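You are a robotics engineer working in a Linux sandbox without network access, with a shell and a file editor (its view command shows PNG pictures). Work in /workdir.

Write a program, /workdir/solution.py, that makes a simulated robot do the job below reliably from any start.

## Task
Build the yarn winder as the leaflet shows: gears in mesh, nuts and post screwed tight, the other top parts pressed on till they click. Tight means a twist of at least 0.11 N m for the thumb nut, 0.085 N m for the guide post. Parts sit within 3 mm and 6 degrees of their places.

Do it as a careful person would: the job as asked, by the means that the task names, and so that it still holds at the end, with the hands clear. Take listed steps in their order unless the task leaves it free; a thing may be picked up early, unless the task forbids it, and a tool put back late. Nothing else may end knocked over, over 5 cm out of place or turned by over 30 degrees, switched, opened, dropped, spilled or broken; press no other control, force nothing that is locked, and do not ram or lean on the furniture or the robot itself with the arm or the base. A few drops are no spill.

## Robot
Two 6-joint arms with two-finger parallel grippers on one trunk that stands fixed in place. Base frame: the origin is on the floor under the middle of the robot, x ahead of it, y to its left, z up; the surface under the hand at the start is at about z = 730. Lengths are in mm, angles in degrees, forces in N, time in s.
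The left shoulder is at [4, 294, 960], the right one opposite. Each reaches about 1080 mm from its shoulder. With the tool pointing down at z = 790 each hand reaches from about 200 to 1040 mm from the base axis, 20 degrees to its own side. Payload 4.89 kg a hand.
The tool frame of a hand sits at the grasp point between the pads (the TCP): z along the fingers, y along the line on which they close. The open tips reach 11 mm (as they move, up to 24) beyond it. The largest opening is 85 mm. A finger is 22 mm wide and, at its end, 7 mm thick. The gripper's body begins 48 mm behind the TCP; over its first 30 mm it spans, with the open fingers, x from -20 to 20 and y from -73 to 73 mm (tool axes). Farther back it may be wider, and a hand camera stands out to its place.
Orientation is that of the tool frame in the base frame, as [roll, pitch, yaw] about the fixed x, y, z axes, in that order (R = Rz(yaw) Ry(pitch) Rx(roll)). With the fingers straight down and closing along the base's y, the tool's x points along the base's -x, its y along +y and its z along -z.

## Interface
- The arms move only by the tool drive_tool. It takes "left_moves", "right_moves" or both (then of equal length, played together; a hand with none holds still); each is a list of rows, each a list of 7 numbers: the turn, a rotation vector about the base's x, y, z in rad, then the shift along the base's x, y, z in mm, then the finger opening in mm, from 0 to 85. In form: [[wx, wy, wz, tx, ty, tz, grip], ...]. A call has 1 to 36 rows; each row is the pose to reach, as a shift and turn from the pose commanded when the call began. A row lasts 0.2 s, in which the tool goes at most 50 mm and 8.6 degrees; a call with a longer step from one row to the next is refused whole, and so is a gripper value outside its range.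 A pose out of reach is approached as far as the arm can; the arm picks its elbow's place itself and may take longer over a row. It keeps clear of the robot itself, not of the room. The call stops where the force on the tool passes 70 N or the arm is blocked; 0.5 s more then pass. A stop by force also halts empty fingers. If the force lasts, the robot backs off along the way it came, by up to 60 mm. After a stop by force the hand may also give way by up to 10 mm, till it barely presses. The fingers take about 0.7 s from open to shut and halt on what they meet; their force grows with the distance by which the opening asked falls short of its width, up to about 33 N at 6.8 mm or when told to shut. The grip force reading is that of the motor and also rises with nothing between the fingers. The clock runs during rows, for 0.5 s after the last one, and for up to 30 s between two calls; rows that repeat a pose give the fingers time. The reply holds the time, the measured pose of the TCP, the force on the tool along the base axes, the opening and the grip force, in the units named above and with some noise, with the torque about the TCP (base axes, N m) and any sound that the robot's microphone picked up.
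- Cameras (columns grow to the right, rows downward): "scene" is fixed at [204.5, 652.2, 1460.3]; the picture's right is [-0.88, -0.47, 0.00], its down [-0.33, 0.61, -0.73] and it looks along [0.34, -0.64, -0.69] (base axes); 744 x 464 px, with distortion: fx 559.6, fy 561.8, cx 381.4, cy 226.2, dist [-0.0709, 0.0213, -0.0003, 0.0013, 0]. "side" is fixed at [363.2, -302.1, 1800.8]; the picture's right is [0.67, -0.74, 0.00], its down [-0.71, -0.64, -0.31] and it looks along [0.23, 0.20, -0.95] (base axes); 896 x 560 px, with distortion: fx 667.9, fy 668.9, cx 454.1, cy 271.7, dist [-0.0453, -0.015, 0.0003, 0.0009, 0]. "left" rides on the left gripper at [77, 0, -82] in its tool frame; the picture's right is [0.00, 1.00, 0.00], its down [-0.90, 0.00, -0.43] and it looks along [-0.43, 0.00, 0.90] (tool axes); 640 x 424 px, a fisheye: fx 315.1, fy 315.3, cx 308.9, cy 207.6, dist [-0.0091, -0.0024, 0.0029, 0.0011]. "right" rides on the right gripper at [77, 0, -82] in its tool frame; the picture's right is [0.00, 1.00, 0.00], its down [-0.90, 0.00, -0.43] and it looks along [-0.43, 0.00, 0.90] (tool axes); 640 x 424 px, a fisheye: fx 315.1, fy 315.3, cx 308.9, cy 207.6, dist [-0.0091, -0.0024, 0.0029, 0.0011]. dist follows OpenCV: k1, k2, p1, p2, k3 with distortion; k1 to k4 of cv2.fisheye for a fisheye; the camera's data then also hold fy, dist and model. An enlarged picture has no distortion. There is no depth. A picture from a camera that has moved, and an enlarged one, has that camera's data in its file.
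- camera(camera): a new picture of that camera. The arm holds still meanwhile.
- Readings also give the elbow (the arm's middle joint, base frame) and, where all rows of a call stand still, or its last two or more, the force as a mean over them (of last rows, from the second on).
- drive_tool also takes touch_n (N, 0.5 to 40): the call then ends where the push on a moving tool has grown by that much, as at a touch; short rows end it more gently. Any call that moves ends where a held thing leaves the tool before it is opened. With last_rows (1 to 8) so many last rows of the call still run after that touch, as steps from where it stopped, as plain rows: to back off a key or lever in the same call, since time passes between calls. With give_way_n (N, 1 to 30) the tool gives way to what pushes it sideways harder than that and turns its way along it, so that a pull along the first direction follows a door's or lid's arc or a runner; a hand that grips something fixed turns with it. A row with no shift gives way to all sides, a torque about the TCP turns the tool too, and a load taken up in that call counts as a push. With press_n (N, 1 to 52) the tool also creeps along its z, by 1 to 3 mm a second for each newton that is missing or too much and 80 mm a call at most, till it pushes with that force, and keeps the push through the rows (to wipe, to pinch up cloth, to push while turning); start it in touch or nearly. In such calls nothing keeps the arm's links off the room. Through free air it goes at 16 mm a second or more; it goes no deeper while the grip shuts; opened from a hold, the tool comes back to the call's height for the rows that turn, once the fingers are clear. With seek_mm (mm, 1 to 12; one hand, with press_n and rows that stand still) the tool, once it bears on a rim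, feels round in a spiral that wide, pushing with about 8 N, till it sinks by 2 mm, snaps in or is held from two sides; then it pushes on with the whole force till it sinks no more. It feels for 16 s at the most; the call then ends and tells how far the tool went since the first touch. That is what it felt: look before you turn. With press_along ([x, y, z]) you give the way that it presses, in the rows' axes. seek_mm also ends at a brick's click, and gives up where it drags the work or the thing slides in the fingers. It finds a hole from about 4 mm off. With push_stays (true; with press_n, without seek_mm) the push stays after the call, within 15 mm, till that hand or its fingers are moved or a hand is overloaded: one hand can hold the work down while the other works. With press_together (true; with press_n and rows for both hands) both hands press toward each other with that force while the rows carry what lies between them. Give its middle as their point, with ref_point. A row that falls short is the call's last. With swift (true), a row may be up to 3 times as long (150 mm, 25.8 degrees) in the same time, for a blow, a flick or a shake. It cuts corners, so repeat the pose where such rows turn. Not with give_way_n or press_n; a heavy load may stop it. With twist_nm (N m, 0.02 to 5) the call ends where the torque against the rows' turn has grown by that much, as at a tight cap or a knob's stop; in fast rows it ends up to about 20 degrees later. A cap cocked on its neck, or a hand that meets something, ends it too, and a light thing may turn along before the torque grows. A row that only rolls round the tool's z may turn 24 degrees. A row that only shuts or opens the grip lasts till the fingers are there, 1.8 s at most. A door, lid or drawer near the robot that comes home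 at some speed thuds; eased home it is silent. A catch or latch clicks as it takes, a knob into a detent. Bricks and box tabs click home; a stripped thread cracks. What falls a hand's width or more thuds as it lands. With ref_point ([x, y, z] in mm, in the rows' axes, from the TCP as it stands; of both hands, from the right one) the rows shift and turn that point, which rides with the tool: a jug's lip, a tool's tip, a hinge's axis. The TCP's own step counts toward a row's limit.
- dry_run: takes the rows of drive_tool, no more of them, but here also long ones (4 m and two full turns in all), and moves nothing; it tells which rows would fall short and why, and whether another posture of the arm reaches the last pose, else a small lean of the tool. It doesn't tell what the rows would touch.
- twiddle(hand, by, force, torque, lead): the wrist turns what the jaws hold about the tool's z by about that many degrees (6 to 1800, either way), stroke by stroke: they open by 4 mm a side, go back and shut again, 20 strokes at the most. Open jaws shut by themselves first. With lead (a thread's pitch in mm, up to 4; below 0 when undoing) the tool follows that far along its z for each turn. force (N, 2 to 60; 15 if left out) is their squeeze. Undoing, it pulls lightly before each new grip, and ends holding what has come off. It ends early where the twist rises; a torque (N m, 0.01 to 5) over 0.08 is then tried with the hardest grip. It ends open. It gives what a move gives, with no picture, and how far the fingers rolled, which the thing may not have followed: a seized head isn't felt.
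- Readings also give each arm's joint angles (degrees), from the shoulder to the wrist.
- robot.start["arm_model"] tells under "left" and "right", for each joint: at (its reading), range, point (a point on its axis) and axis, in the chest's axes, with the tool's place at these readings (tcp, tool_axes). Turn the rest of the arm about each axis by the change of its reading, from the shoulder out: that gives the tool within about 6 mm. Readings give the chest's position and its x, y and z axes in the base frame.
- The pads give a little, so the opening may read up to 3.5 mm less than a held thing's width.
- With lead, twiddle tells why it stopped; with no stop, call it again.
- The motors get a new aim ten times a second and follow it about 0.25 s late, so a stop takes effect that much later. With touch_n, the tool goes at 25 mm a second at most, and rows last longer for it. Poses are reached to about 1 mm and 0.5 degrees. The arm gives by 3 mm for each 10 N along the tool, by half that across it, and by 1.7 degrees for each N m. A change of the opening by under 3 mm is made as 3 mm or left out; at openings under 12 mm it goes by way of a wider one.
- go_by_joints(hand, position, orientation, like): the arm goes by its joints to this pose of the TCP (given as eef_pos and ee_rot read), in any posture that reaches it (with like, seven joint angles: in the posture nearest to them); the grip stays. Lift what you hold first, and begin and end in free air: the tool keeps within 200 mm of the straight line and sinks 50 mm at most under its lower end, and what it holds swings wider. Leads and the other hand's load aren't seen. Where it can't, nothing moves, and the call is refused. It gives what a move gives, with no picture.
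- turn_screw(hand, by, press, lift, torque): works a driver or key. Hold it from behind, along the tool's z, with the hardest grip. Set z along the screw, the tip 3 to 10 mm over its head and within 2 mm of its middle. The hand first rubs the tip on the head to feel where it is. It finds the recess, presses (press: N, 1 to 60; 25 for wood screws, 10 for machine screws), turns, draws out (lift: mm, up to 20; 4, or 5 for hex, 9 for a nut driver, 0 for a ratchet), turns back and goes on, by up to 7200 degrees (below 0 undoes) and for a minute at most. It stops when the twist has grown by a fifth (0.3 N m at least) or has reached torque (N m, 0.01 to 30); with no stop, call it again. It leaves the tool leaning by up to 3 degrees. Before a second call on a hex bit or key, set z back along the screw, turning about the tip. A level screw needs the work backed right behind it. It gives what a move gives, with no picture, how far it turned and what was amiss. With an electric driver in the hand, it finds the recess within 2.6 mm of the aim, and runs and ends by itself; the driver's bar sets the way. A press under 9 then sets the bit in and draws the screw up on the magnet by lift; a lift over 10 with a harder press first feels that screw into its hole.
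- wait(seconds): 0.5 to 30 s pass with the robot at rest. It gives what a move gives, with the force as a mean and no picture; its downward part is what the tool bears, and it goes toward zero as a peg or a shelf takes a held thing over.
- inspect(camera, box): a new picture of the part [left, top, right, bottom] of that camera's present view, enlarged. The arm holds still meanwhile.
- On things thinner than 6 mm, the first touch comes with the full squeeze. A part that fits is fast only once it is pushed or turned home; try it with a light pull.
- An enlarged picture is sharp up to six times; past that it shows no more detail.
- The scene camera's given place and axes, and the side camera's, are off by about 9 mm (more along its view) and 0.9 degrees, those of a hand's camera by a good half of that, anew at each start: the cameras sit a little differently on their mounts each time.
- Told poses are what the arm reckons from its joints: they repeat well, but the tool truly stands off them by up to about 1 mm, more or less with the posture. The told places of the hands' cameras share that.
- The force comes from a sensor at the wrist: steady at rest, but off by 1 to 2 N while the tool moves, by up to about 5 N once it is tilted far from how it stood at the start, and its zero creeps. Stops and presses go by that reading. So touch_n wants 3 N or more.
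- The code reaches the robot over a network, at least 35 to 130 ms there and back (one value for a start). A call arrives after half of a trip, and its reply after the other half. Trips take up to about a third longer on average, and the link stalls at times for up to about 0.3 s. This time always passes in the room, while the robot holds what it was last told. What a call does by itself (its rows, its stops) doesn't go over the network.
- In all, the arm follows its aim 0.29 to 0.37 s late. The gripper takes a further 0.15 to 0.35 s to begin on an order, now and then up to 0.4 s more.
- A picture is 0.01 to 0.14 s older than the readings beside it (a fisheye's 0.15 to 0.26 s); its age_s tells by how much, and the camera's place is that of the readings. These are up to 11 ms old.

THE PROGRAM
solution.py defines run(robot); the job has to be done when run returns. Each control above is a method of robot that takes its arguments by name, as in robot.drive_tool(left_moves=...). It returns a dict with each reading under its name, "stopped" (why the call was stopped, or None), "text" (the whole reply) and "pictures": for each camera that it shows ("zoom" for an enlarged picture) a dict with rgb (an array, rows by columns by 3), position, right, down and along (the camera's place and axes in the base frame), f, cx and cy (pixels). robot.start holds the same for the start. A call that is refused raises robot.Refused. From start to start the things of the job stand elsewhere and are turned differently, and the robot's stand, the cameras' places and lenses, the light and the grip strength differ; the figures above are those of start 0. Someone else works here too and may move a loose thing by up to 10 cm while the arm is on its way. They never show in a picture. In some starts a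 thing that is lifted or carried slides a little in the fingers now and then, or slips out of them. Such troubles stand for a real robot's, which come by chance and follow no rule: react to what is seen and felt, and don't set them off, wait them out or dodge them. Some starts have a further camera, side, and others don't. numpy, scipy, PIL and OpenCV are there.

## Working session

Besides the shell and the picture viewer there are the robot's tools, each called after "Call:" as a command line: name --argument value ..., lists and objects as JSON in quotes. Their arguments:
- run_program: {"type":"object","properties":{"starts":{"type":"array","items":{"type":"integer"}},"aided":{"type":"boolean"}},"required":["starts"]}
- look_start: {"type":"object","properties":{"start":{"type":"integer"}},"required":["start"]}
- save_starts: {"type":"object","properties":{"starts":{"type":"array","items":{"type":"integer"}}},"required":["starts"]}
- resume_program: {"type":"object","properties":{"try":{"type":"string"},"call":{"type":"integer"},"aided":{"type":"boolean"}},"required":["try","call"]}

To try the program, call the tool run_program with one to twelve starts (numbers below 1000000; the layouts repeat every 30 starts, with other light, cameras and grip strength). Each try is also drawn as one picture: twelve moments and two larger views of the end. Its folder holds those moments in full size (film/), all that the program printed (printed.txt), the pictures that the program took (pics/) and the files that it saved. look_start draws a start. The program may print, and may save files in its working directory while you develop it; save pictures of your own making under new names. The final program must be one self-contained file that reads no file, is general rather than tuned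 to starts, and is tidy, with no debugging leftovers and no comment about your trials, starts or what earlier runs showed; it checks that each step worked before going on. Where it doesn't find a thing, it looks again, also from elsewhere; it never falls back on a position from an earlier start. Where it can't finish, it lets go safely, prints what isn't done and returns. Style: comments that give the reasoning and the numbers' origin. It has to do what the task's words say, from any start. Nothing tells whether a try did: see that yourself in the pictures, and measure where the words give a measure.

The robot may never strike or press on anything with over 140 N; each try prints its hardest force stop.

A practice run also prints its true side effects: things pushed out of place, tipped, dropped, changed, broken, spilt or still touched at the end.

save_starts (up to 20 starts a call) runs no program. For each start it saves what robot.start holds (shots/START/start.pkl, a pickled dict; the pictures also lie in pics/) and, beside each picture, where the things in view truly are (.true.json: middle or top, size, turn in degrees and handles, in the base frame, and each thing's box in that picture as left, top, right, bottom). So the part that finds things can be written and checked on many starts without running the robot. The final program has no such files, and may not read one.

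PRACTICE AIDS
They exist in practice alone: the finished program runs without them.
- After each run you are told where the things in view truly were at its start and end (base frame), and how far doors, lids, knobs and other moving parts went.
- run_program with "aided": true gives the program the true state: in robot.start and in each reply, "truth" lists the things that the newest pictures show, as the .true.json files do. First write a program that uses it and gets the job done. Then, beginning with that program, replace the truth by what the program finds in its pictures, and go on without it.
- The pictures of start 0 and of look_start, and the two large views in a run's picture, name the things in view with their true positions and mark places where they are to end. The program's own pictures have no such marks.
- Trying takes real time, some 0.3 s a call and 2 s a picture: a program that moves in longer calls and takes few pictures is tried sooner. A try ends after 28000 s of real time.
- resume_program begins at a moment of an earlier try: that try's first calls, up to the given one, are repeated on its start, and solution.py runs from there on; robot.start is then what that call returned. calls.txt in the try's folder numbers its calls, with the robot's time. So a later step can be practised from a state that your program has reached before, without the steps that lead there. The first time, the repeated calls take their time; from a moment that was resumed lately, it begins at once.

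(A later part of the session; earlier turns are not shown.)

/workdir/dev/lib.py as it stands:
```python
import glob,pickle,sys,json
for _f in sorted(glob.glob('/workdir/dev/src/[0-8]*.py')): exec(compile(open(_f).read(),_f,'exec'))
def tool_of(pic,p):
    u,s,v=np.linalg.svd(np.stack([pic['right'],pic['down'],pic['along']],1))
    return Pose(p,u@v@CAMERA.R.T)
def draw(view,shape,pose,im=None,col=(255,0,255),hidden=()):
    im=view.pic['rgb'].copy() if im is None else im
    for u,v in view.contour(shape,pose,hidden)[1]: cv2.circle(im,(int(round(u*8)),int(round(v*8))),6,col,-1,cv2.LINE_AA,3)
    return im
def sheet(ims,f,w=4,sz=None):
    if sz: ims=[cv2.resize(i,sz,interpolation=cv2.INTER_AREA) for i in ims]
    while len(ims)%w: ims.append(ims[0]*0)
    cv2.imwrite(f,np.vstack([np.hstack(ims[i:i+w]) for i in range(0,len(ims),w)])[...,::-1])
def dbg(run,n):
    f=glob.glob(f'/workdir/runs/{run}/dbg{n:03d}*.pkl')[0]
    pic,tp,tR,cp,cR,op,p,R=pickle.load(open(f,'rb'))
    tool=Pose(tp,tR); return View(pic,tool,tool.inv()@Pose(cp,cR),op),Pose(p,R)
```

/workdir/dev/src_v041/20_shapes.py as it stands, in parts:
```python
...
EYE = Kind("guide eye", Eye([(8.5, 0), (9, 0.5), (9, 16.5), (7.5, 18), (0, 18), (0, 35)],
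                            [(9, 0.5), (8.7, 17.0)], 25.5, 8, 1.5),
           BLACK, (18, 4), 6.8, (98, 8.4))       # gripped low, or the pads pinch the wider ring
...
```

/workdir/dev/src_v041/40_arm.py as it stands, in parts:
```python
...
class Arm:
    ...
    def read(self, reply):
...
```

Call:
run_program --starts '[98,99,100,101,102,103,104,105,106,107,108,109]' --aided true

```text
start 98: the program ran to its end; ended at 1712 s after 648 calls; force stops 0; side effects: none; picture: runs/041_start98/film.png
truly, at the start (base frame, mm): gear spacer middle [880.0, -310.0, 735.0], turned -94.0 degrees; gear spacer middle [877.0, -444.0, 735.0], turned 27.0 degrees; gear spacer middle [846.0, -374.0, 735.0], turned -13.0 degrees; large gear middle [647.0, -287.0, 745.0], turned -174.0 degrees; middle gear middle [581.0, -413.0, 741.0], turned 62.0 degrees; small gear middle [404.0, -168.0, 755.0], turned -91.0 degrees; thumb nut middle [629.0, 325.0, 736.0], turned -38.0 degrees; thumb nut middle [555.0, 31.0, 736.0], turned 73.0 degrees; thumb nut middle [747.0, 363.0, 736.0], turned 18.0 degrees; crank handle middle [536.0, -28.0, 741.0], turned -129.0 degrees; yarn platter middle [667.0, 218.0, 738.0], turned -91.0 degrees; winding cone middle [469.0, 114.0, 752.0], turned 128.0 degrees; tension spool middle [762.0, -144.0, 741.0], turned 69.0 degrees; guide post middle [772.0, 129.0, 740.0], turned -98.0 degrees; guide eye middle [898.0, 312.0, 738.0], turned -144.0 degrees; braiding bobbin middle [605.0, 467.0, 748.0], turned -90.0 degrees
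truly, at the end (base frame, mm): gear spacer middle [670.0, -105.0, 755.0], turned -4.0 degrees; gear spacer middle [670.0, 13.0, 755.0], turned 31.0 degrees; gear spacer middle [670.0, -32.0, 755.0], turned 98.0 degrees; large gear middle [670.0, -105.0, 775.0], turned -91.0 degrees; middle gear middle [670.0, -32.0, 771.0], turned 120.0 degrees; small gear middle [670.0, 13.0, 785.0], turned -90.0 degrees; thumb nut middle [670.0, -105.0, 789.0], turned -98.0 degrees; thumb nut middle [670.0, -32.0, 789.0], turned 75.0 degrees; thumb nut middle [670.0, 14.0, 824.0], turned 16.0 degrees; crank handle middle [669.0, -136.0, 797.0], turned 141.0 degrees; yarn platter middle [670.0, 13.0, 808.0], turned -91.0 degrees; winding cone middle [670.0, 13.0, 850.0], turned -58.0 degrees; tension spool middle [705.0, 102.0, 765.0], turned 142.0 degrees; guide post middle [640.0, 102.0, 791.0], turned 16.0 degrees; guide eye middle [640.0, 102.0, 838.0], turned -90.0 degrees; braiding bobbin middle [605.0, 467.0, 748.0], turned -90.0 degrees
SETBACK the spacer isn't what the jaws shut on
SETBACK the tension spool doesn't take hold on its pin
The yarn winder is built.

start 99: the program ran to its end; ended at 1655 s after 633 calls; force stops 0; side effects: none; picture: runs/041_start99/film.png
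truly, at the start (base frame, mm): gear spacer middle [658.0, -305.0, 735.0], turned -1.0 degrees; gear spacer middle [678.0, -226.0, 735.0], turned -15.0 degrees; gear spacer middle [461.0, -220.0, 735.0], turned -94.0 degrees; large gear middle [529.0, -123.0, 745.0], turned -100.0 degrees; middle gear middle [560.0, -353.0, 741.0], turned 64.0 degrees; small gear middle [875.0, -309.0, 755.0], turned 107.0 degrees; thumb nut middle [882.0, 368.0, 736.0], turned 30.0 degrees; thumb nut middle [549.0, 21.0, 736.0], turned 91.0 degrees; thumb nut middle [725.0, 144.0, 736.0], turned -56.0 degrees; crank handle middle [548.0, -470.0, 741.0], turned 55.0 degrees; yarn platter middle [588.0, 258.0, 738.0], turned -59.0 degrees; winding cone middle [461.0, 92.0, 752.0], turned 176.0 degrees; tension spool middle [761.0, -85.0, 741.0], turned 149.0 degrees; guide post middle [941.0, 316.0, 740.0], turned -14.0 degrees; guide eye middle [756.0, 218.0, 738.0], turned -87.0 degrees
truly, at the end (base frame, mm): gear spacer middle [670.0, -32.0, 755.0], turned 29.0 degrees; gear spacer middle [670.0, -105.0, 755.0], turned 0.0 degrees; gear spacer middle [670.0, 14.0, 755.0], turned -93.0 degrees; large gear middle [670.0, -105.0, 775.0], turned -90.0 degrees; middle gear middle [670.0, -32.0, 771.0], turned 140.0 degrees; small gear middle [670.0, 13.0, 785.0], turned 120.0 degrees; thumb nut middle [670.0, 14.0, 824.0], turned 30.0 degrees; thumb nut middle [670.0, -32.0, 789.0], turned 106.0 degrees; thumb nut middle [670.0, -105.0, 789.0], turned -11.0 degrees; crank handle middle [670.0, -136.0, 797.0], turned 149.0 degrees; yarn platter middle [670.0, 13.0, 808.0], turned -89.0 degrees; winding cone middle [670.0, 13.0, 850.0], turned -29.0 degrees; tension spool middle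 [705.0, 102.0, 765.0], turned -136.0 degrees; guide post middle [640.0, 102.0, 791.0], turned -54.0 degrees; guide eye middle [640.0, 102.0, 838.0], turned -90.0 degrees; braiding bobbin middle [605.0, 467.0, 748.0], turned -90.0 degrees
SETBACK the tension spool doesn't take hold on its pin
The yarn winder is built.

start 100: the program ran to its end; ended at 1643 s after 633 calls; force stops 0; side effects: none; picture: runs/041_start100/film.png
truly, at the start (base frame, mm): gear spacer middle [855.0, -446.0, 735.0], turned -168.0 degrees; gear spacer middle [718.0, -504.0, 735.0], turned 84.0 degrees; gear spacer middle [575.0, -153.0, 735.0], turned -144.0 degrees; large gear middle [611.0, -333.0, 745.0], turned -161.0 degrees; middle gear middle [754.0, -438.0, 741.0], turned 13.0 degrees; small gear middle [911.0, -384.0, 755.0], turned -129.0 degrees; thumb nut middle [742.0, 43.0, 736.0], turned -177.0 degrees; thumb nut middle [807.0, 177.0, 736.0], turned 160.0 degrees; thumb nut middle [690.0, 295.0, 736.0], turned -63.0 degrees; crank handle middle [402.0, -379.0, 741.0], turned -178.0 degrees; yarn platter middle [522.0, -12.0, 738.0], turned 44.0 degrees; winding cone middle [737.0, 240.0, 752.0], turned -82.0 degrees; tension spool middle [800.0, -166.0, 741.0], turned 126.0 degrees; guide post middle [545.0, 153.0, 740.0], turned 134.0 degrees; guide eye middle [900.0, 162.0, 738.0], turned -6.0 degrees
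truly, at the end (base frame, mm): gear spacer middle [670.0, -132.0, 755.0], turned -124.0 degrees; gear spacer middle [670.0, -87.0, 755.0], turned 88.0 degrees; gear spacer middle [670.0, -205.0, 755.0], turned -143.0 degrees; large gear middle [670.0, -205.0, 775.0], turned -91.0 degrees; middle gear middle [670.0, -132.0, 771.0], turned 61.0 degrees; small gear middle [670.0, -87.0, 785.0], turned 0.0 degrees; thumb nut middle [670.0, -132.0, 789.0], turned -177.0 degrees; thumb nut middle [670.0, -205.0, 789.0], turned 117.0 degrees; thumb nut middle [670.0, -86.0, 824.0], turned -48.0 degrees; crank handle middle [669.0, -236.0, 797.0], turned -101.0 degrees; yarn platter middle [670.0, -87.0, 808.0], turned 44.0 degrees; winding cone middle [670.0, -87.0, 850.0], turned -16.0 degrees; tension spool middle [705.0, 2.0, 765.0], turned 25.0 degrees; guide post middle [640.0, 2.0, 791.0], turned -70.0 degrees; guide eye middle [640.0, 2.0, 838.0], turned 89.0 degrees; braiding bobbin middle [605.0, 433.0, 748.0], turned -90.0 degrees
SETBACK the hand was stopped on its way: stopped in row 10 (left hand): the held thing left the to
SETBACK the guide post slipped from the fingers
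SETBACK the tension spool doesn't take hold on its pin
SETBACK the guide eye isn't where it was
The yarn winder is built.

start 101: the program ran to its end; ended at 1690 s after 636 calls; force stops 0; side effects: none; picture: runs/041_start101/film.png
truly, at the start (base frame, mm): gear spacer middle [595.0, -156.0, 735.0], turned -117.0 degrees; gear spacer middle [912.0, -53.0, 735.0], turned -114.0 degrees; gear spacer middle [818.0, -213.0, 735.0], turned -156.0 degrees; large gear middle [735.0, -224.0, 745.0], turned 90.0 degrees; middle gear middle [878.0, -295.0, 741.0], turned 117.0 degrees; small gear middle [616.0, -374.0, 755.0], turned -163.0 degrees; thumb nut middle [743.0, 186.0, 736.0], turned 156.0 degrees; thumb nut middle [597.0, 2.0, 736.0], turned 12.0 degrees; thumb nut middle [588.0, 127.0, 736.0], turned -153.0 degrees; crank handle middle [829.0, -490.0, 741.0], turned -153.0 degrees; yarn platter middle [958.0, 283.0, 738.0], turned -119.0 degrees; winding cone middle [738.0, 385.0, 752.0], turned 171.0 degrees; tension spool middle [820.0, -415.0, 741.0], turned 72.0 degrees; guide post middle [870.0, 29.0, 740.0], turned -140.0 degrees; guide eye middle [610.0, 332.0, 738.0], turned -152.0 degrees
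truly, at the end (base frame, mm): gear spacer middle [770.0, 13.0, 755.0], turned -123.0 degrees; gear spacer middle [770.0, -105.0, 755.0], turned -113.0 degrees; gear spacer middle [770.0, -33.0, 755.0], turned -111.0 degrees; large gear middle [770.0, -105.0, 775.0], turned -89.0 degrees; middle gear middle [770.0, -32.0, 771.0], turned 139.0 degrees; small gear middle [770.0, 13.0, 785.0], turned -150.0 degrees; thumb nut middle [770.0, -105.0, 789.0], turned 129.0 degrees; thumb nut middle [770.0, -32.0, 789.0], turned 28.0 degrees; thumb nut middle [770.0, 14.0, 824.0], turned 41.0 degrees; crank handle middle [771.0, -136.0, 797.0], turned 78.0 degrees; yarn platter middle [770.0, 13.0, 808.0], turned -164.0 degrees; winding cone middle [770.0, 13.0, 850.0], turned 51.0 degrees; tension spool middle [805.0, 102.0, 765.0], turned -4.0 degrees; guide post middle [740.0, 102.0, 791.0], turned 71.0 degrees; guide eye middle [740.0, 102.0, 838.0], turned 90.0 degrees
SETBACK the tension spool doesn't take hold on its pin
The yarn winder is built.

start 102: the program ran to its end; ended at 1615 s after 566 calls; force stops 0; side effects: none; picture: runs/041_start102/film.png
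truly, at the start (base frame, mm): gear spacer middle [595.0, -131.0, 735.0], turned -14.0 degrees; gear spacer middle [731.0, -435.0, 735.0], turned 28.0 degrees; gear spacer middle [638.0, -87.0, 735.0], turned 82.0 degrees; large gear middle [702.0, -263.0, 745.0], turned 175.0 degrees; middle gear middle [888.0, -423.0, 741.0], turned 109.0 degrees; small gear middle [784.0, -363.0, 755.0], turned 29.0 degrees; thumb nut middle [851.0, 262.0, 736.0], turned -74.0 degrees; thumb nut middle [509.0, 28.0, 736.0], turned -34.0 degrees; thumb nut middle [731.0, 171.0, 736.0], turned 34.0 degrees; crank handle middle [809.0, 57.0, 741.0], turned 118.0 degrees; yarn platter middle [829.0, -114.0, 738.0], turned -16.0 degrees; winding cone middle [683.0, 369.0, 752.0], turned 71.0 degrees; tension spool middle [464.0, -258.0, 741.0], turned -109.0 degrees; guide post middle [581.0, 291.0, 740.0], turned 179.0 degrees; guide eye middle [754.0, 384.0, 738.0], turned -177.0 degrees; braiding bobbin middle [655.0, 467.0, 748.0], turned -90.0 degrees
truly, at the end (base frame, mm): gear spacer middle [720.0, -32.0, 755.0], turned 21.0 degrees; gear spacer middle [720.0, 14.0, 755.0], turned 30.0 degrees; gear spacer middle [720.0, -105.0, 755.0], turned 97.0 degrees; large gear middle [720.0, -105.0, 775.0], turned -89.0 degrees; middle gear middle [720.0, -32.0, 771.0], turned 119.0 degrees; small gear middle [720.0, 14.0, 785.0], turned 60.0 degrees; thumb nut middle [720.0, 14.0, 824.0], turned -89.0 degrees; thumb nut middle [720.0, -105.0, 789.0], turned -62.0 degrees; thumb nut middle [720.0, -32.0, 789.0], turned 35.0 degrees; crank handle middle [720.0, -136.0, 797.0], turned 134.0 degrees; yarn platter middle [720.0, 14.0, 808.0], turned -2.0 degrees; winding cone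 middle [720.0, 14.0, 850.0], turned -53.0 degrees; tension spool middle [755.0, 102.0, 765.0], turned -119.0 degrees; guide post middle [690.0, 102.0, 791.0], turned 18.0 degrees; guide eye middle [690.0, 102.0, 838.0], turned -90.0 degrees; braiding bobbin middle [655.0, 467.0, 748.0], turned -90.0 degrees
SETBACK the spacer isn't what the jaws shut on
The yarn winder is built.

start 103: the program ran to its end; ended at 1647 s after 628 calls; force stops 0; side effects: none; picture: runs/041_start103/film.png
truly, at the start (base frame, mm): gear spacer middle [551.0, -394.0, 735.0], turned -53.0 degrees; gear spacer middle [604.0, -272.0, 735.0], turned 113.0 degrees; gear spacer middle [756.0, -444.0, 735.0], turned 153.0 degrees; large gear middle [833.0, -259.0, 745.0], turned 90.0 degrees; middle gear middle [609.0, -572.0, 741.0], turned 64.0 degrees; small gear middle [619.0, -391.0, 755.0], turned -48.0 degrees; thumb nut middle [578.0, 268.0, 736.0], turned 22.0 degrees; thumb nut middle [756.0, 57.0, 736.0], turned -60.0 degrees; thumb nut middle [878.0, 130.0, 736.0], turned -49.0 degrees; crank handle middle [846.0, -91.0, 741.0], turned 18.0 degrees; yarn platter middle [582.0, -86.0, 738.0], turned -99.0 degrees; winding cone middle [708.0, 152.0, 752.0], turned 25.0 degrees; tension spool middle [847.0, -466.0, 741.0], turned 17.0 degrees; guide post middle [602.0, 172.0, 740.0], turned -65.0 degrees; guide eye middle [492.0, -36.0, 738.0], turned 167.0 degrees; braiding bobbin middle [655.0, 367.0, 748.0], turned -90.0 degrees
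truly, at the end (base frame, mm): gear spacer middle [720.0, -86.0, 755.0], turned -59.0 degrees; gear spacer middle [720.0, -205.0, 755.0], turned 113.0 degrees; gear spacer middle [720.0, -132.0, 755.0], turned -164.0 degrees; large gear middle [720.0, -205.0, 775.0], turned -89.0 degrees; middle gear middle [720.0, -132.0, 771.0], turned 100.0 degrees; small gear middle [720.0, -86.0, 785.0], turned -29.0 degrees; thumb nut middle [720.0, -86.0, 824.0], turned 6.0 degrees; thumb nut middle [720.0, -132.0, 789.0], turned -24.0 degrees; thumb nut middle [720.0, -205.0, 789.0], turned -49.0 degrees; crank handle middle [720.0, -236.0, 797.0], turned -10.0 degrees; yarn platter middle [720.0, -86.0, 808.0], turned -99.0 degrees; winding cone middle [720.0, -86.0, 850.0], turned -74.0 degrees; tension spool middle [755.0, 2.0, 765.0], turned 117.0 degrees; guide post middle [690.0, 2.0, 791.0], turned 66.0 degrees; guide eye middle [690.0, 2.0, 838.0], turned 89.0 degrees; braiding bobbin middle [655.0, 433.0, 748.0], turned -90.0 degrees
SETBACK the hand was stopped on its way: stopped in row 5 (right hand): the held thing left the to
SETBACK the middle gear slipped from the fingers
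SETBACK the tension spool doesn't take hold on its pin
The yarn winder is built.

start 104: the program ran to its end; ended at 1783 s after 704 calls; force stops 0; side effects: none; picture: runs/041_start104/film.png
truly, at the start (base frame, mm): gear spacer middle [523.0, -201.0, 735.0], turned -39.0 degrees; gear spacer middle [424.0, -312.0, 735.0], turned -71.0 degrees; gear spacer middle [585.0, -229.0, 735.0], turned 30.0 degrees; large gear middle [686.0, -223.0, 745.0], turned -74.0 degrees; middle gear middle [736.0, -448.0, 741.0], turned -150.0 degrees; small gear middle [921.0, -279.0, 755.0], turned 11.0 degrees; thumb nut middle [747.0, -65.0, 736.0], turned 8.0 degrees; thumb nut middle [925.0, 327.0, 736.0], turned -80.0 degrees; thumb nut middle [558.0, 272.0, 736.0], turned -89.0 degrees; crank handle middle [757.0, -328.0, 741.0], turned 48.0 degrees; yarn platter middle [503.0, -48.0, 738.0], turned -47.0 degrees; winding cone middle [698.0, 222.0, 752.0], turned -175.0 degrees; tension spool middle [765.0, -121.0, 741.0], turned 138.0 degrees; guide post middle [551.0, 80.0, 740.0], turned 58.0 degrees; guide eye middle [753.0, 313.0, 738.0], turned 145.0 degrees; yarn winder leaflet middle [944.0, 41.0, 863.0], turned -92.0 degrees
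truly, at the end (base frame, mm): gear spacer middle [670.0, -32.0, 755.0], turned -9.0 degrees; gear spacer middle [670.0, 14.0, 755.0], turned -75.0 degrees; gear spacer middle [670.0, -105.0, 755.0], turned 46.0 degrees; large gear middle [670.0, -105.0, 775.0], turned -90.0 degrees; middle gear middle [670.0, -32.0, 771.0], turned -119.0 degrees; small gear middle [670.0, 13.0, 785.0], turned 31.0 degrees; thumb nut middle [670.0, -32.0, 789.0], turned 52.0 degrees; thumb nut middle [670.0, 14.0, 824.0], turned -155.0 degrees; thumb nut middle [670.0, -105.0, 789.0], turned -149.0 degrees; crank handle middle [670.0, -136.0, 797.0], turned 156.0 degrees; yarn platter middle [670.0, 13.0, 808.0], turned -28.0 degrees; winding cone middle [670.0, 13.0, 850.0], turned 122.0 degrees; tension spool middle [705.0, 102.0, 765.0], turned -24.0 degrees; guide post middle [640.0, 102.0, 791.0], turned -72.0 degrees; guide eye middle [640.0, 102.0, 838.0], turned 90.0 degrees; braiding bobbin middle [605.0, 467.0, 748.0], turned -90.0 degrees
SETBACK the hand was stopped on its way: stopped in row 5 (right hand): the held thing left the to
SETBACK the middle gear slipped from the fingers
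SETBACK the hand was stopped on its way: stopped in row 8 (left hand): the held thing left the too
SETBACK the platter slipped from the fingers
SETBACK the tension spool doesn't take hold on its pin
SETBACK the hand was stopped on its way: stopped in row 9 (left hand): the held thing left the too
SETBACK the winding cone slipped from the fingers
The yarn winder is built.

start 105: the program ran to its end; ended at 1539 s after 582 calls; force stops 0; side effects: none; picture: runs/041_start105/film.png
truly, at the start (base frame, mm): gear spacer middle [770.0, 27.0, 735.0], turned 46.0 degrees; gear spacer middle [808.0, -425.0, 735.0], turned 21.0 degrees; gear spacer middle [720.0, -374.0, 735.0], turned 120.0 degrees; large gear middle [467.0, -218.0, 745.0], turned -61.0 degrees; middle gear middle [771.0, -208.0, 741.0], turned -18.0 degrees; small gear middle [775.0, -124.0, 755.0], turned -8.0 degrees; thumb nut middle [585.0, -61.0, 736.0], turned 95.0 degrees; thumb nut middle [769.0, 239.0, 736.0], turned -87.0 degrees; thumb nut middle [453.0, 54.0, 736.0], turned -174.0 degrees; crank handle middle [667.0, -285.0, 741.0], turned 26.0 degrees; yarn platter middle [506.0, 257.0, 738.0], turned 109.0 degrees; winding cone middle [619.0, 206.0, 752.0], turned -80.0 degrees; tension spool middle [738.0, -312.0, 741.0], turned -8.0 degrees; guide post middle [531.0, 12.0, 740.0], turned -106.0 degrees; guide eye middle [719.0, 356.0, 738.0], turned 39.0 degrees
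truly, at the end (base frame, mm): gear spacer middle [670.0, -105.0, 755.0], turned 77.0 degrees; gear spacer middle [670.0, 13.0, 755.0], turned -23.0 degrees; gear spacer middle [670.0, -32.0, 755.0], turned 137.0 degrees; large gear middle [670.0, -105.0, 775.0], turned -90.0 degrees; middle gear middle [670.0, -32.0, 771.0], turned 20.0 degrees; small gear middle [670.0, 14.0, 785.0], turned 31.0 degrees; thumb nut middle [670.0, -32.0, 789.0], turned 156.0 degrees; thumb nut middle [670.0, 14.0, 824.0], turned -87.0 degrees; thumb nut middle [670.0, -105.0, 789.0], turned -159.0 degrees; crank handle middle [670.0, -136.0, 797.0], turned 72.0 degrees; yarn platter middle [670.0, 14.0, 808.0], turned 105.0 degrees; winding cone middle [670.0, 14.0, 850.0], turned 85.0 degrees; tension spool middle [705.0, 102.0, 765.0], turned -162.0 degrees; guide post middle [640.0, 102.0, 791.0], turned 63.0 degrees; guide eye middle [640.0, 102.0, 838.0], turned -90.0 degrees; braiding bobbin middle [605.0, 467.0, 748.0], turned -90.0 degrees
SETBACK the hand was stopped on its way: stopped in row 5 (right hand): the held thing left the to
SETBACK the spacer slipped from the fingers
SETBACK the platter slipped from the fingers
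The yarn winder is built.

start 106: the program ran to its end; ended at 1513 s after 560 calls; force stops 0; side effects: none; picture: runs/041_start106/film.png
truly, at the start (base frame, mm): gear spacer middle [567.0, -266.0, 735.0], turned 94.0 degrees; gear spacer middle [526.0, -454.0, 735.0], turned 62.0 degrees; gear spacer middle [378.0, -158.0, 735.0], turned -26.0 degrees; large gear middle [827.0, -437.0, 745.0], turned -29.0 degrees; middle gear middle [627.0, -507.0, 741.0], turned 72.0 degrees; small gear middle [606.0, -417.0, 755.0], turned -93.0 degrees; thumb nut middle [762.0, 29.0, 736.0], turned 53.0 degrees; thumb nut middle [755.0, 355.0, 736.0], turned -79.0 degrees; thumb nut middle [476.0, -113.0, 736.0], turned 149.0 degrees; crank handle middle [633.0, -266.0, 741.0], turned -30.0 degrees; yarn platter middle [459.0, 170.0, 738.0], turned 108.0 degrees; winding cone middle [692.0, 147.0, 752.0], turned 66.0 degrees; tension spool middle [779.0, -236.0, 741.0], turned -124.0 degrees; guide post middle [682.0, 264.0, 740.0], turned -96.0 degrees; guide eye middle [586.0, 238.0, 738.0], turned 120.0 degrees
truly, at the end (base frame, mm): gear spacer middle [620.0, -155.0, 755.0], turned 110.0 degrees; gear spacer middle [620.0, -36.0, 755.0], turned 60.0 degrees; gear spacer middle [620.0, -82.0, 755.0], turned 5.0 degrees; large gear middle [620.0, -155.0, 775.0], turned -88.0 degrees; middle gear middle [620.0, -82.0, 771.0], turned 96.0 degrees; small gear middle [620.0, -36.0, 785.0], turned -60.0 degrees; thumb nut middle [620.0, -155.0, 789.0], turned 88.0 degrees; thumb nut middle [620.0, -37.0, 824.0], turned -78.0 degrees; thumb nut middle [620.0, -82.0, 789.0], turned 164.0 degrees; crank handle middle [621.0, -186.0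, 797.0], turned 39.0 degrees; yarn platter middle [620.0, -36.0, 808.0], turned -174.0 degrees; winding cone middle [620.0, -36.0, 850.0], turned -61.0 degrees; tension spool middle [655.0, 52.0, 765.0], turned -73.0 degrees; guide post middle [590.0, 52.0, 791.0], turned 55.0 degrees; guide eye middle [590.0, 52.0, 838.0], turned -91.0 degrees; braiding bobbin middle [555.0, 417.0, 748.0], turned -90.0 degrees
SETBACK the hand was stopped on its way: stopped in row 5 (right hand): the held thing left the to
SETBACK the large gear slipped from the fingers
SETBACK the platter slipped from the fingers
SETBACK the hand was stopped on its way: stopped in row 7 (left hand): the held thing left the too
SETBACK the platter slipped from the fingers
The yarn winder is built.

start 107: the program ran to its end; ended at 1844 s after 705 calls; force stops 0; side effects: none; picture: runs/041_start107/film.png
truly, at the start (base frame, mm): gear spacer middle [530.0, 37.0, 735.0], turned 139.0 degrees; gear spacer middle [774.0, -356.0, 735.0], turned -122.0 degrees; gear spacer middle [847.0, -368.0, 735.0], turned -105.0 degrees; large gear middle [582.0, -254.0, 745.0], turned 130.0 degrees; middle gear middle [681.0, -492.0, 741.0], turned 40.0 degrees; small gear middle [795.0, -93.0, 755.0], turned -103.0 degrees; thumb nut middle [548.0, -77.0, 736.0], turned 92.0 degrees; thumb nut middle [812.0, 190.0, 736.0], turned -160.0 degrees; thumb nut middle [539.0, 244.0, 736.0], turned 1.0 degrees; crank handle middle [491.0, -67.0, 741.0], turned 127.0 degrees; yarn platter middle [479.0, 165.0, 738.0], turned 163.0 degrees; winding cone middle [696.0, 244.0, 752.0], turned -25.0 degrees; tension spool middle [819.0, -194.0, 741.0], turned 114.0 degrees; guide post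 middle [785.0, 129.0, 740.0], turned 14.0 degrees; guide eye middle [679.0, 143.0, 738.0], turned 51.0 degrees; braiding bobbin middle [605.0, 467.0, 748.0], turned -90.0 degrees
truly, at the end (base frame, mm): gear spacer middle [670.0, -105.0, 755.0], turned 138.0 degrees; gear spacer middle [670.0, -33.0, 755.0], turned -102.0 degrees; gear spacer middle [670.0, 13.0, 755.0], turned -102.0 degrees; large gear middle [670.0, -105.0, 775.0], turned -91.0 degrees; middle gear middle [670.0, -32.0, 771.0], turned 58.0 degrees; small gear middle [670.0, 13.0, 785.0], turned -90.0 degrees; thumb nut middle [670.0, -32.0, 789.0], turned -63.0 degrees; thumb nut middle [670.0, -105.0, 789.0], turned -161.0 degrees; thumb nut middle [670.0, 13.0, 824.0], turned -13.0 degrees; crank handle middle [670.0, -136.0, 797.0], turned 102.0 degrees; yarn platter middle [670.0, 13.0, 808.0], turned 162.0 degrees; winding cone middle [670.0, 13.0, 850.0], turned -60.0 degrees; tension spool middle [705.0, 102.0, 765.0], turned 134.0 degrees; guide post middle [640.0, 102.0, 791.0], turned -48.0 degrees; guide eye middle [640.0, 102.0, 838.0], turned -90.0 degrees; braiding bobbin middle [605.0, 467.0, 748.0], turned -90.0 degrees
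SETBACK the middle gear isn't where it was
SETBACK the tension spool doesn't take hold on its pin
SETBACK the guide eye isn't what the jaws shut on
SETBACK the hand was stopped on its way: stopped in row 9 (left hand): the held thing left the too
SETBACK the guide eye slipped from the fingers
SETBACK the guide eye isn't where it was
SETBACK the guide eye isn't where it was
The yarn winder is built.

start 108: the program ran to its end; ended at 1549 s after 569 calls; force stops 0; side effects: none; picture: runs/041_start108/film.png
truly, at the start (base frame, mm): gear spacer middle [854.0, -396.0, 735.0], turned -148.0 degrees; gear spacer middle [820.0, -222.0, 735.0], turned 11.0 degrees; gear spacer middle [578.0, -332.0, 735.0], turned 61.0 degrees; large gear middle [657.0, -519.0, 745.0], turned 141.0 degrees; middle gear middle [596.0, -260.0, 741.0], turned 178.0 degrees; small gear middle [771.0, -418.0, 755.0], turned 179.0 degrees; thumb nut middle [848.0, 299.0, 736.0], turned -41.0 degrees; thumb nut middle [802.0, -30.0, 736.0], turned -179.0 degrees; thumb nut middle [796.0, 286.0, 736.0], turned -153.0 degrees; crank handle middle [789.0, -297.0, 741.0], turned -128.0 degrees; yarn platter middle [773.0, 114.0, 738.0], turned 90.0 degrees; winding cone middle [549.0, -11.0, 752.0], turned -158.0 degrees; tension spool middle [735.0, -358.0, 741.0], turned 65.0 degrees; guide post middle [532.0, 247.0, 740.0], turned 12.0 degrees; guide eye middle [572.0, 170.0, 738.0], turned -123.0 degrees
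truly, at the end (base frame, mm): gear spacer middle [670.0, -37.0, 755.0], turned -148.0 degrees; gear spacer middle [670.0, -155.0, 755.0], turned 29.0 degrees; gear spacer middle [670.0, -82.0, 755.0], turned 60.0 degrees; large gear middle [670.0, -155.0, 775.0], turned -88.0 degrees; middle gear middle [670.0, -82.0, 771.0], turned -147.0 degrees; small gear middle [670.0, -36.0, 785.0], turned -140.0 degrees; thumb nut middle [670.0, -37.0, 824.0], turned -40.0 degrees; thumb nut middle [670.0, -82.0, 789.0], turned -180.0 degrees; thumb nut middle [670.0, -155.0, 789.0], turned 147.0 degrees; crank handle middle [671.0, -186.0, 797.0], turned 81.0 degrees; yarn platter middle [670.0, -36.0, 808.0], turned 83.0 degrees; winding cone middle [670.0, -36.0, 850.0], turned 67.0 degrees; tension spool middle [705.0, 52.0, 765.0], turned -134.0 degrees; guide post middle [640.0, 52.0, 791.0], turned -10.0 degrees; guide eye middle [640.0, 52.0, 838.0], turned 90.0 degrees; braiding bobbin middle [605.0, 417.0, 748.0], turned -90.0 degrees
SETBACK the tension spool doesn't take hold on its pin
The yarn winder is built.

start 109: the program ran to its end; ended at 1412 s after 505 calls; force stops 0; side effects: none; picture: runs/041_start109/film.png
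truly, at the start (base frame, mm): gear spacer middle [454.0, -133.0, 735.0], turned 34.0 degrees; gear spacer middle [718.0, -347.0, 735.0], turned -137.0 degrees; gear spacer middle [491.0, -341.0, 735.0], turned 124.0 degrees; large gear middle [738.0, -108.0, 745.0], turned 119.0 degrees; middle gear middle [365.0, -267.0, 741.0], turned 142.0 degrees; small gear middle [777.0, -330.0, 755.0], turned 148.0 degrees; thumb nut middle [521.0, 98.0, 736.0], turned -60.0 degrees; thumb nut middle [757.0, 243.0, 736.0], turned 158.0 degrees; thumb nut middle [730.0, 115.0, 736.0], turned -96.0 degrees; crank handle middle [669.0, -271.0, 741.0], turned -22.0 degrees; yarn platter middle [641.0, 147.0, 738.0], turned -13.0 degrees; winding cone middle [833.0, 338.0, 752.0], turned -59.0 degrees; tension spool middle [633.0, -386.0, 741.0], turned 124.0 degrees; guide post middle [404.0, 134.0, 740.0], turned 161.0 degrees; guide eye middle [672.0, 247.0, 738.0], turned 135.0 degrees; braiding bobbin middle [555.0, 417.0, 748.0], turned -90.0 degrees
truly, at the end (base frame, mm): gear spacer middle [620.0, -155.0, 755.0], turned 35.0 degrees; gear spacer middle [620.0, -82.0, 755.0], turned -102.0 degrees; gear spacer middle [620.0, -37.0, 755.0], turned 123.0 degrees; large gear middle [620.0, -155.0, 775.0], turned -89.0 degrees; middle gear middle [620.0, -82.0, 771.0], turned -160.0 degrees; small gear middle [620.0, -37.0, 785.0], turned 180.0 degrees; thumb nut middle [620.0, -82.0, 789.0], turned -92.0 degrees; thumb nut middle [620.0, -37.0, 824.0], turned 157.0 degrees; thumb nut middle [620.0, -155.0, 789.0], turned -129.0 degrees; crank handle middle [620.0, -186.0, 797.0], turned 86.0 degrees; yarn platter middle [620.0, -37.0, 808.0], turned -13.0 degrees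; winding cone middle [620.0, -37.0, 850.0], turned -74.0 degrees; tension spool middle [655.0, 52.0, 765.0], turned -75.0 degrees; guide post middle [590.0, 52.0, 791.0], turned 49.0 degrees; guide eye middle [590.0, 52.0, 838.0], turned 90.0 degrees; braiding bobbin middle [555.0, 417.0, 748.0], turned -90.0 degrees
The yarn winder is built.
```

```bash
cd /workdir; for r in 022 028 035 037 041; do echo -n "$r: "; for d in runs/${r}_*; do echo -n "$(grep -c 'slipped from' $d/log.txt) "; done; echo; done; grep -h -B1 "slipped from" runs/0{22,28,35,37,41}_*/log.txt | grep -o "in row [0-9]*" | awk '{printf "%s ",$3}'; echo; grep -n "guide eye" runs/041_start107/log.txt | grep -v "same " | cut -c1-200; grep -n -B8 -A3 "isn't what" runs/041_start98/log.txt runs/041_start102/log.txt | grep -v "same " | cut -c1-200
```

```text
022: 1 0 0 0 0 0 0 0 0 0 
028: 0 0 0 0 0 1 0 0 2 0 0 1 
035: 0 1 0 2 0 0 3 0 0 0 0 0 
037: 0 0 1 0 0 0 3 0 0 1 0 1 
041: 1 0 0 1 3 2 3 1 0 0 0 0 
16 8 5 9 6 6 8 6 4 12 9 11 4 17 8 10 2 10 5 5 8 9 5 2 5 2 7 9 
13:   took guide eye False 0.33 [676. 142. 738.] T:[ 2.5  0.9 -0.1] tilt 98/98 yaw 51.0/180
18:stock [528.0, 394.0] [] [('thumb nut', [538.0, 243.0, 736.0], True), ('thumb nut', [548.0, -77.0, 736.0], True), ('thumb nut', [814.0, 190.0, 736.0], True), ('platter', [478.0, 164.0, 738.0], True)
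314:locate guide eye left [677.9 142.7 738.2] 0.5 T:[ 0.6  0.2 -0.1] tilt 98/98 yaw 51.0/148
316:locate guide eye left [677.9 142.4 738.2] 0.46 T:[ 0.6  0.5 -0.1] tilt 98/98 yaw 51.0/-164
318:locate guide eye left [678.3 142.4 738.2] 0.49 T:[ 0.2  0.5 -0.1] tilt 98/98 yaw 51.0/150
320:SETBACK the guide eye isn't what the jaws shut on
321:perched guide eye 55 8 0.38 [681.6 142.6 736. ] T:[ 1.  -0.5  2.1] tilt 98/97 yaw 69.0/91
322:looked for guide eye [] [[682.0, 143.0, 737.0]] 0
327:hold guide eye 0.4 [-0.13  0.45 -0.13] [  2.1 -50.8   3.6] 35.1 T:[0.4 0.4 1. ] tilt 99/96 yaw 70.0/-132 dbg 56
331:SETBACK the guide eye slipped from the fingers
332:perched guide eye 57 8 0.17 [654.5  15.7 826.9] T:[-103.8  165.6  -87.8] tilt 87/100 yaw -171.0/-143
333:   took guide eye False 0.36 [552. 180. 738.] T:[-0.7  0.5  0.9] tilt 87/98 yaw -171.0/-84
334:looked for guide eye [] [[552.0, 180.0, 738.0]] 0
335:locate guide eye left [549.9 171.6 747.3] 0.28 T:[ 1.1  9.4 -8.8] tilt 87/0 yaw -171.0/15
336:SETBACK the guide eye isn't where it was
337:   took guide eye False 0.26 [550. 172. 747.] T:[ 0.8  9.  -8.8] tilt 87/0 yaw -171.0/15
338:looked for guide eye [] [[550.0, 172.0, 747.0]] 0
339:locate guide eye left [550.7 172.  747.3] 0.29 T:[ 0.3  9.  -8.8] tilt 87/0 yaw -171.0/12
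341:locate guide eye left [553.4 164.2 738.2] 0.36 T:[-2.4 17.3  0.9] tilt 87/98 yaw -171.0/179
343:locate guide eye left [553.7 164.  738.2] 0.34 T:[-2.8 17.4  0.9] tilt 87/98 yaw -171.0/19
347:hold guide eye 0.26 [0.68 0.   0.05] [21.2 -0.1 -0.1] 18.1 T:[-3.5 17.6  1.2] tilt 87/98 yaw -168.0/-147 dbg 59
351:hold guide eye 0.32 [ 2.71 -0.17  1.01] [-0.5 20.   0.1] 18.1 T:[-8.6 12.   1.7] tilt 87/107 yaw -140.0/-7 dbg 60
353:locate guide eye left [510.7  62.7 747.3] 0.04 T:[-60.7 -10.7  -9.8] tilt 98/0 yaw -179.0/30
354:SETBACK the guide eye isn't where it was
355:perched guide eye 62 4 0.43 [450.1  51.6 737.7] T:[ 0.  -0.1  0.3] tilt 98/95 yaw -179.0/8
356:looked for guide eye [] [[450.0, 52.0, 738.0]] 0
357:locate guide eye right [448.5  51.5 737.8] 0.47 T:[ 1.7 -0.   0.3] tilt 98/98 yaw -179.0/3
359:locate guide eye left [449.6  52.4 738.1] 0.59 T:[ 0.6 -0.9 -0. ] tilt 98/98 yaw -179.0/2
363:hold guide eye 0.65 [0.41 0.03 0.12] [ 3.   0.3 -1.9] 18.1 T:[-0.3 -0.5  0.5] tilt 98/98 yaw 180.0/0 dbg 63
366:hold guide eye 0.58 [-0.63  0.17 -0.01] [-3.3  0.2  2.1] 17.7 T:[-0.  -0.5  0.1] tilt 1/0 yaw -104.0/76 dbg 64
368:locate guide eye left [504.3  73.2 747.3] 0.6 T:[-0.3 -0.2  0.2] tilt 0/0 yaw -101.0/79
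370:locate guide eye left [504.   73.3 747.2] 0.54 T:[-0.  -0.3  0.3] tilt 0/0 yaw -101.0/79
374:hold guide eye 0.58 [-0.07 -0.06  0.12] [ 0.  -0.3  0.3] 17.7 T:[ 0.5 -0.   1.1] tilt 0/0 yaw -101.0/79 dbg 65
377:hold guide eye 0.61 [-0.05 -0.01  0.11] [ 0.  -0.2  0. ] 17.7 T:[0.4 0.2 0.9] tilt 0/0 yaw -90.0/90 dbg 66
378:put on guide eye on the front stud left [0.18 0.42 0.25] stopped in row 7 (left hand): the force on the tool changed by as much as was asked; the commanded pose now lies on the row's line, as far 
384:seen guide eye on the front stud [-0.    0.01 -0.71] -0.0 0.64 T:[ 0.3 -0.2 -0.1] tilt 0/0 yaw -90.0/90
385:== checkpoint guide eye on the front stud call 617 cpu 119
runs/041_start98/log.txt-28-hold spacer 0.83 [-0.06  0.59  0.06] [-0.  0. -0.] 22.0 T:[ 0.3 -0.6 -0. ] tilt 0/0 yaw -4.0/90 dbg 2
runs/041_start98/log.txt-29-put on spacer on the right axle right [-0.08 -0.11  0.06] stopped in row 15 (right hand): the force on the tool changed by as much as was asked; the commanded pose now lies
runs/041_start98/log.txt-30-== checkpoint put call 59 cpu 20
runs/041_start98/log.txt-31-seen spacer on the right axle [0.39 0.06 1.1 ] -0.0 0.75 T:[ 0.2 -0.4 -1. ] tilt 0/0 yaw -4.0/90
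runs/041_start98/log.txt-32-== checkpoint spacer on the right axle call 62 cpu 20
runs/041_start98/log.txt-33-plan mount right (15, 0, 0, False, False) 36 [670. -32. 750.]
runs/041_start98/log.txt-34-locate spacer right [ 845.5 -373.6  734.9] 0.64 T:[ 0.5 -0.4  0.1] tilt 0/0 yaw -13.0/0
runs/041_start98/log.txt-35-grip 12.8 22 0.1 [ 0.  -0.1  0.4] [-0.1, 0.0, 0.1]
runs/041_start98/log.txt:36:SETBACK the spacer isn't what the jaws shut on
runs/041_start98/log.txt-37-   took spacer False 0.47 [ 903. -300.  735.] T:[-0.2  0.3 -0.1] tilt 0/0 yaw -22.0/0
runs/041_start98/log.txt-38-looked for spacer [] [[670.0, -105.0, 755.0], [877.0, -444.0, 735.0], [903.0, -300.0, 735.0]] 0
runs/041_start98/log.txt-39-plan mount right (285, 0, 0, False, False) 36 [670. -32. 750.]
--
runs/041_start102/log.txt-28-hold spacer 0.79 [-0.03  0.14  0.05] [-0.   0.1 -0. ] 21.6 T:[ 1.  -0.1  1.2] tilt 0/0 yaw 97.0/15 dbg 2
runs/041_start102/log.txt-29-put on spacer on the right axle right [-0.14  0.44 -0.38] stopped in row 15 (right hand): the force on the tool changed by as much as was asked; the commanded pose now lie
runs/041_start102/log.txt-30-== checkpoint put call 59 cpu 22
runs/041_start102/log.txt-31-seen spacer on the right axle [0.03 0.3  0.53] 0.0 0.88 T:[ 0.6 -0.1  1. ] tilt 0/0 yaw 97.0/15
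runs/041_start102/log.txt-32-== checkpoint spacer on the right axle call 62 cpu 23
runs/041_start102/log.txt-33-plan mount right (15, 0, 0, False, False) 36 [719. -32. 748.]
runs/041_start102/log.txt-34-locate spacer right [ 594.5 -131.2  733.5] 0.64 T:[0.5 0.2 1.5] tilt 0/0 yaw -14.0/0
runs/041_start102/log.txt-35-grip 12.3 22 0.2 [-0.8  0.3 -0.1] [0.5, -0.5, 0.2]
runs/041_start102/log.txt:36:SETBACK the spacer isn't what the jaws shut on
runs/041_start102/log.txt-37-   took spacer False 0.49 [ 514. -147.  734.] T:[1.9 0.7 0.7] tilt 0/0 yaw -8.0/0
runs/041_start102/log.txt-38-looked for spacer [] [[719.0, -105.0, 753.0], [729.0, -435.0, 734.0], [514.0, -147.0, 734.0]] 0
runs/041_start102/log.txt-39-plan mount right (15, 0, 0, False, False) 36 [719. -32. 748.]
```

```bash
cd /workdir && sed -n 314,352p runs/041_start107/log.txt | grep -v "same " | cut -c1-170; ls runs/041_start107/dbg05[5-9]*.jpg runs/041_start107/dbg06[0-1]*.jpg; python3 - <<'EOF'
exec(open('/workdir/dev/lib.py').read())
ims=[]
for n in (56,58,59,60):
    v,p=dbg('041_start107',n); ims+= [v.pic['rgb'],draw(v,EYE.shape,p)]
sheet(ims,'/tmp/o.png',4,(320,320))
EOF
```

```text
locate guide eye left [677.9 142.7 738.2] 0.5 T:[ 0.6  0.2 -0.1] tilt 98/98 yaw 51.0/148
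plan shift left (188, 130, -5, True, False) 49 [517.  85. 741.]
locate guide eye left [677.9 142.4 738.2] 0.46 T:[ 0.6  0.5 -0.1] tilt 98/98 yaw 51.0/-164
plan shift left (188, 118, -5, True, False) 49 [517.  85. 741.]
locate guide eye left [678.3 142.4 738.2] 0.49 T:[ 0.2  0.5 -0.1] tilt 98/98 yaw 51.0/150
grip 26.4 35.0 0.7 [-0.2 -0.2  0. ] [-0.3, 1.3, 3.4]
SETBACK the guide eye isn't what the jaws shut on
perched guide eye 55 8 0.38 [681.6 142.6 736. ] T:[ 1.  -0.5  2.1] tilt 98/97 yaw 69.0/91
looked for guide eye [] [[682.0, 143.0, 737.0]] 0
plan shift left (-8, -130, 5, True, False) 49 [490.  64. 741.]
grip 35.1 35.0 23.5 [ 0.3 -0.1  0.4] [0.5, 1.0, 0.3]
hold guide eye 0.4 [-0.13  0.45 -0.13] [  2.1 -50.8   3.6] 35.1 T:[0.4 0.4 1. ] tilt 99/96 yaw 70.0/-132 dbg 56
   [ 512 heard thud ]
   [ 512 stopped stopped in row 9 (left hand): the held thing left the tool; the commanded pose is now the measured one [611.6, 108.9, 881.2] [380.2, -400.2, 1080.7] ]
SETBACK the hand was stopped on its way: stopped in row 9 (left hand): the held thing left the tool; the commanded pose is now the measured one
SETBACK the guide eye slipped from the fingers
perched guide eye 57 8 0.17 [654.5  15.7 826.9] T:[-103.8  165.6  -87.8] tilt 87/100 yaw -171.0/-143
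   took guide eye False 0.36 [552. 180. 738.] T:[-0.7  0.5  0.9] tilt 87/98 yaw -171.0/-84
looked for guide eye [] [[552.0, 180.0, 738.0]] 0
locate guide eye left [549.9 171.6 747.3] 0.28 T:[ 1.1  9.4 -8.8] tilt 87/0 yaw -171.0/15
SETBACK the guide eye isn't where it was
   took guide eye False 0.26 [550. 172. 747.] T:[ 0.8  9.  -8.8] tilt 87/0 yaw -171.0/15
looked for guide eye [] [[550.0, 172.0, 747.0]] 0
locate guide eye left [550.7 172.  747.3] 0.29 T:[ 0.3  9.  -8.8] tilt 87/0 yaw -171.0/12
plan mount left (255, 0, 0, False, False) 32 [640. 102. 821.]
locate guide eye left [553.4 164.2 738.2] 0.36 T:[-2.4 17.3  0.9] tilt 87/98 yaw -171.0/179
plan shift left (0, -90, 0, False, False) 32 [497.  89. 741.]
locate guide eye left [553.7 164.  738.2] 0.34 T:[-2.8 17.4  0.9] tilt 87/98 yaw -171.0/19
grip 18.1 18.0 24.3 [-0.1 -0.3  0.4] [-0.3, 0.0, -0.5]
hold guide eye 0.26 [0.68 0.   0.05] [21.2 -0.1 -0.1] 18.1 T:[-3.5 17.6  1.2] tilt 87/98 yaw -168.0/-147 dbg 59
SHORT 551 left 2 2.3 from [552. 172. 770.] at [513.  88. 769.] to [514.  88. 768.] lean [-24.  55.   0.] yaw -57 [9.9, 49.1, 0.0, 82.8, 78.9, 61.6, -61.9] [375.0, 358.0, 
hold guide eye 0.32 [ 2.71 -0.17  1.01] [-0.5 20.   0.1] 18.1 T:[-8.6 12.   1.7] tilt 87/107 yaw -140.0/-7 dbg 60
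set down [ 1.  -0.1  9.2] True [1.4, 3.7, 1.7]
runs/041_start107/dbg056.jpg
runs/041_start107/dbg058lost.jpg
runs/041_start107/dbg059.jpg
runs/041_start107/dbg060.jpg
runs/041_start107/dbg061lost.jpg
```

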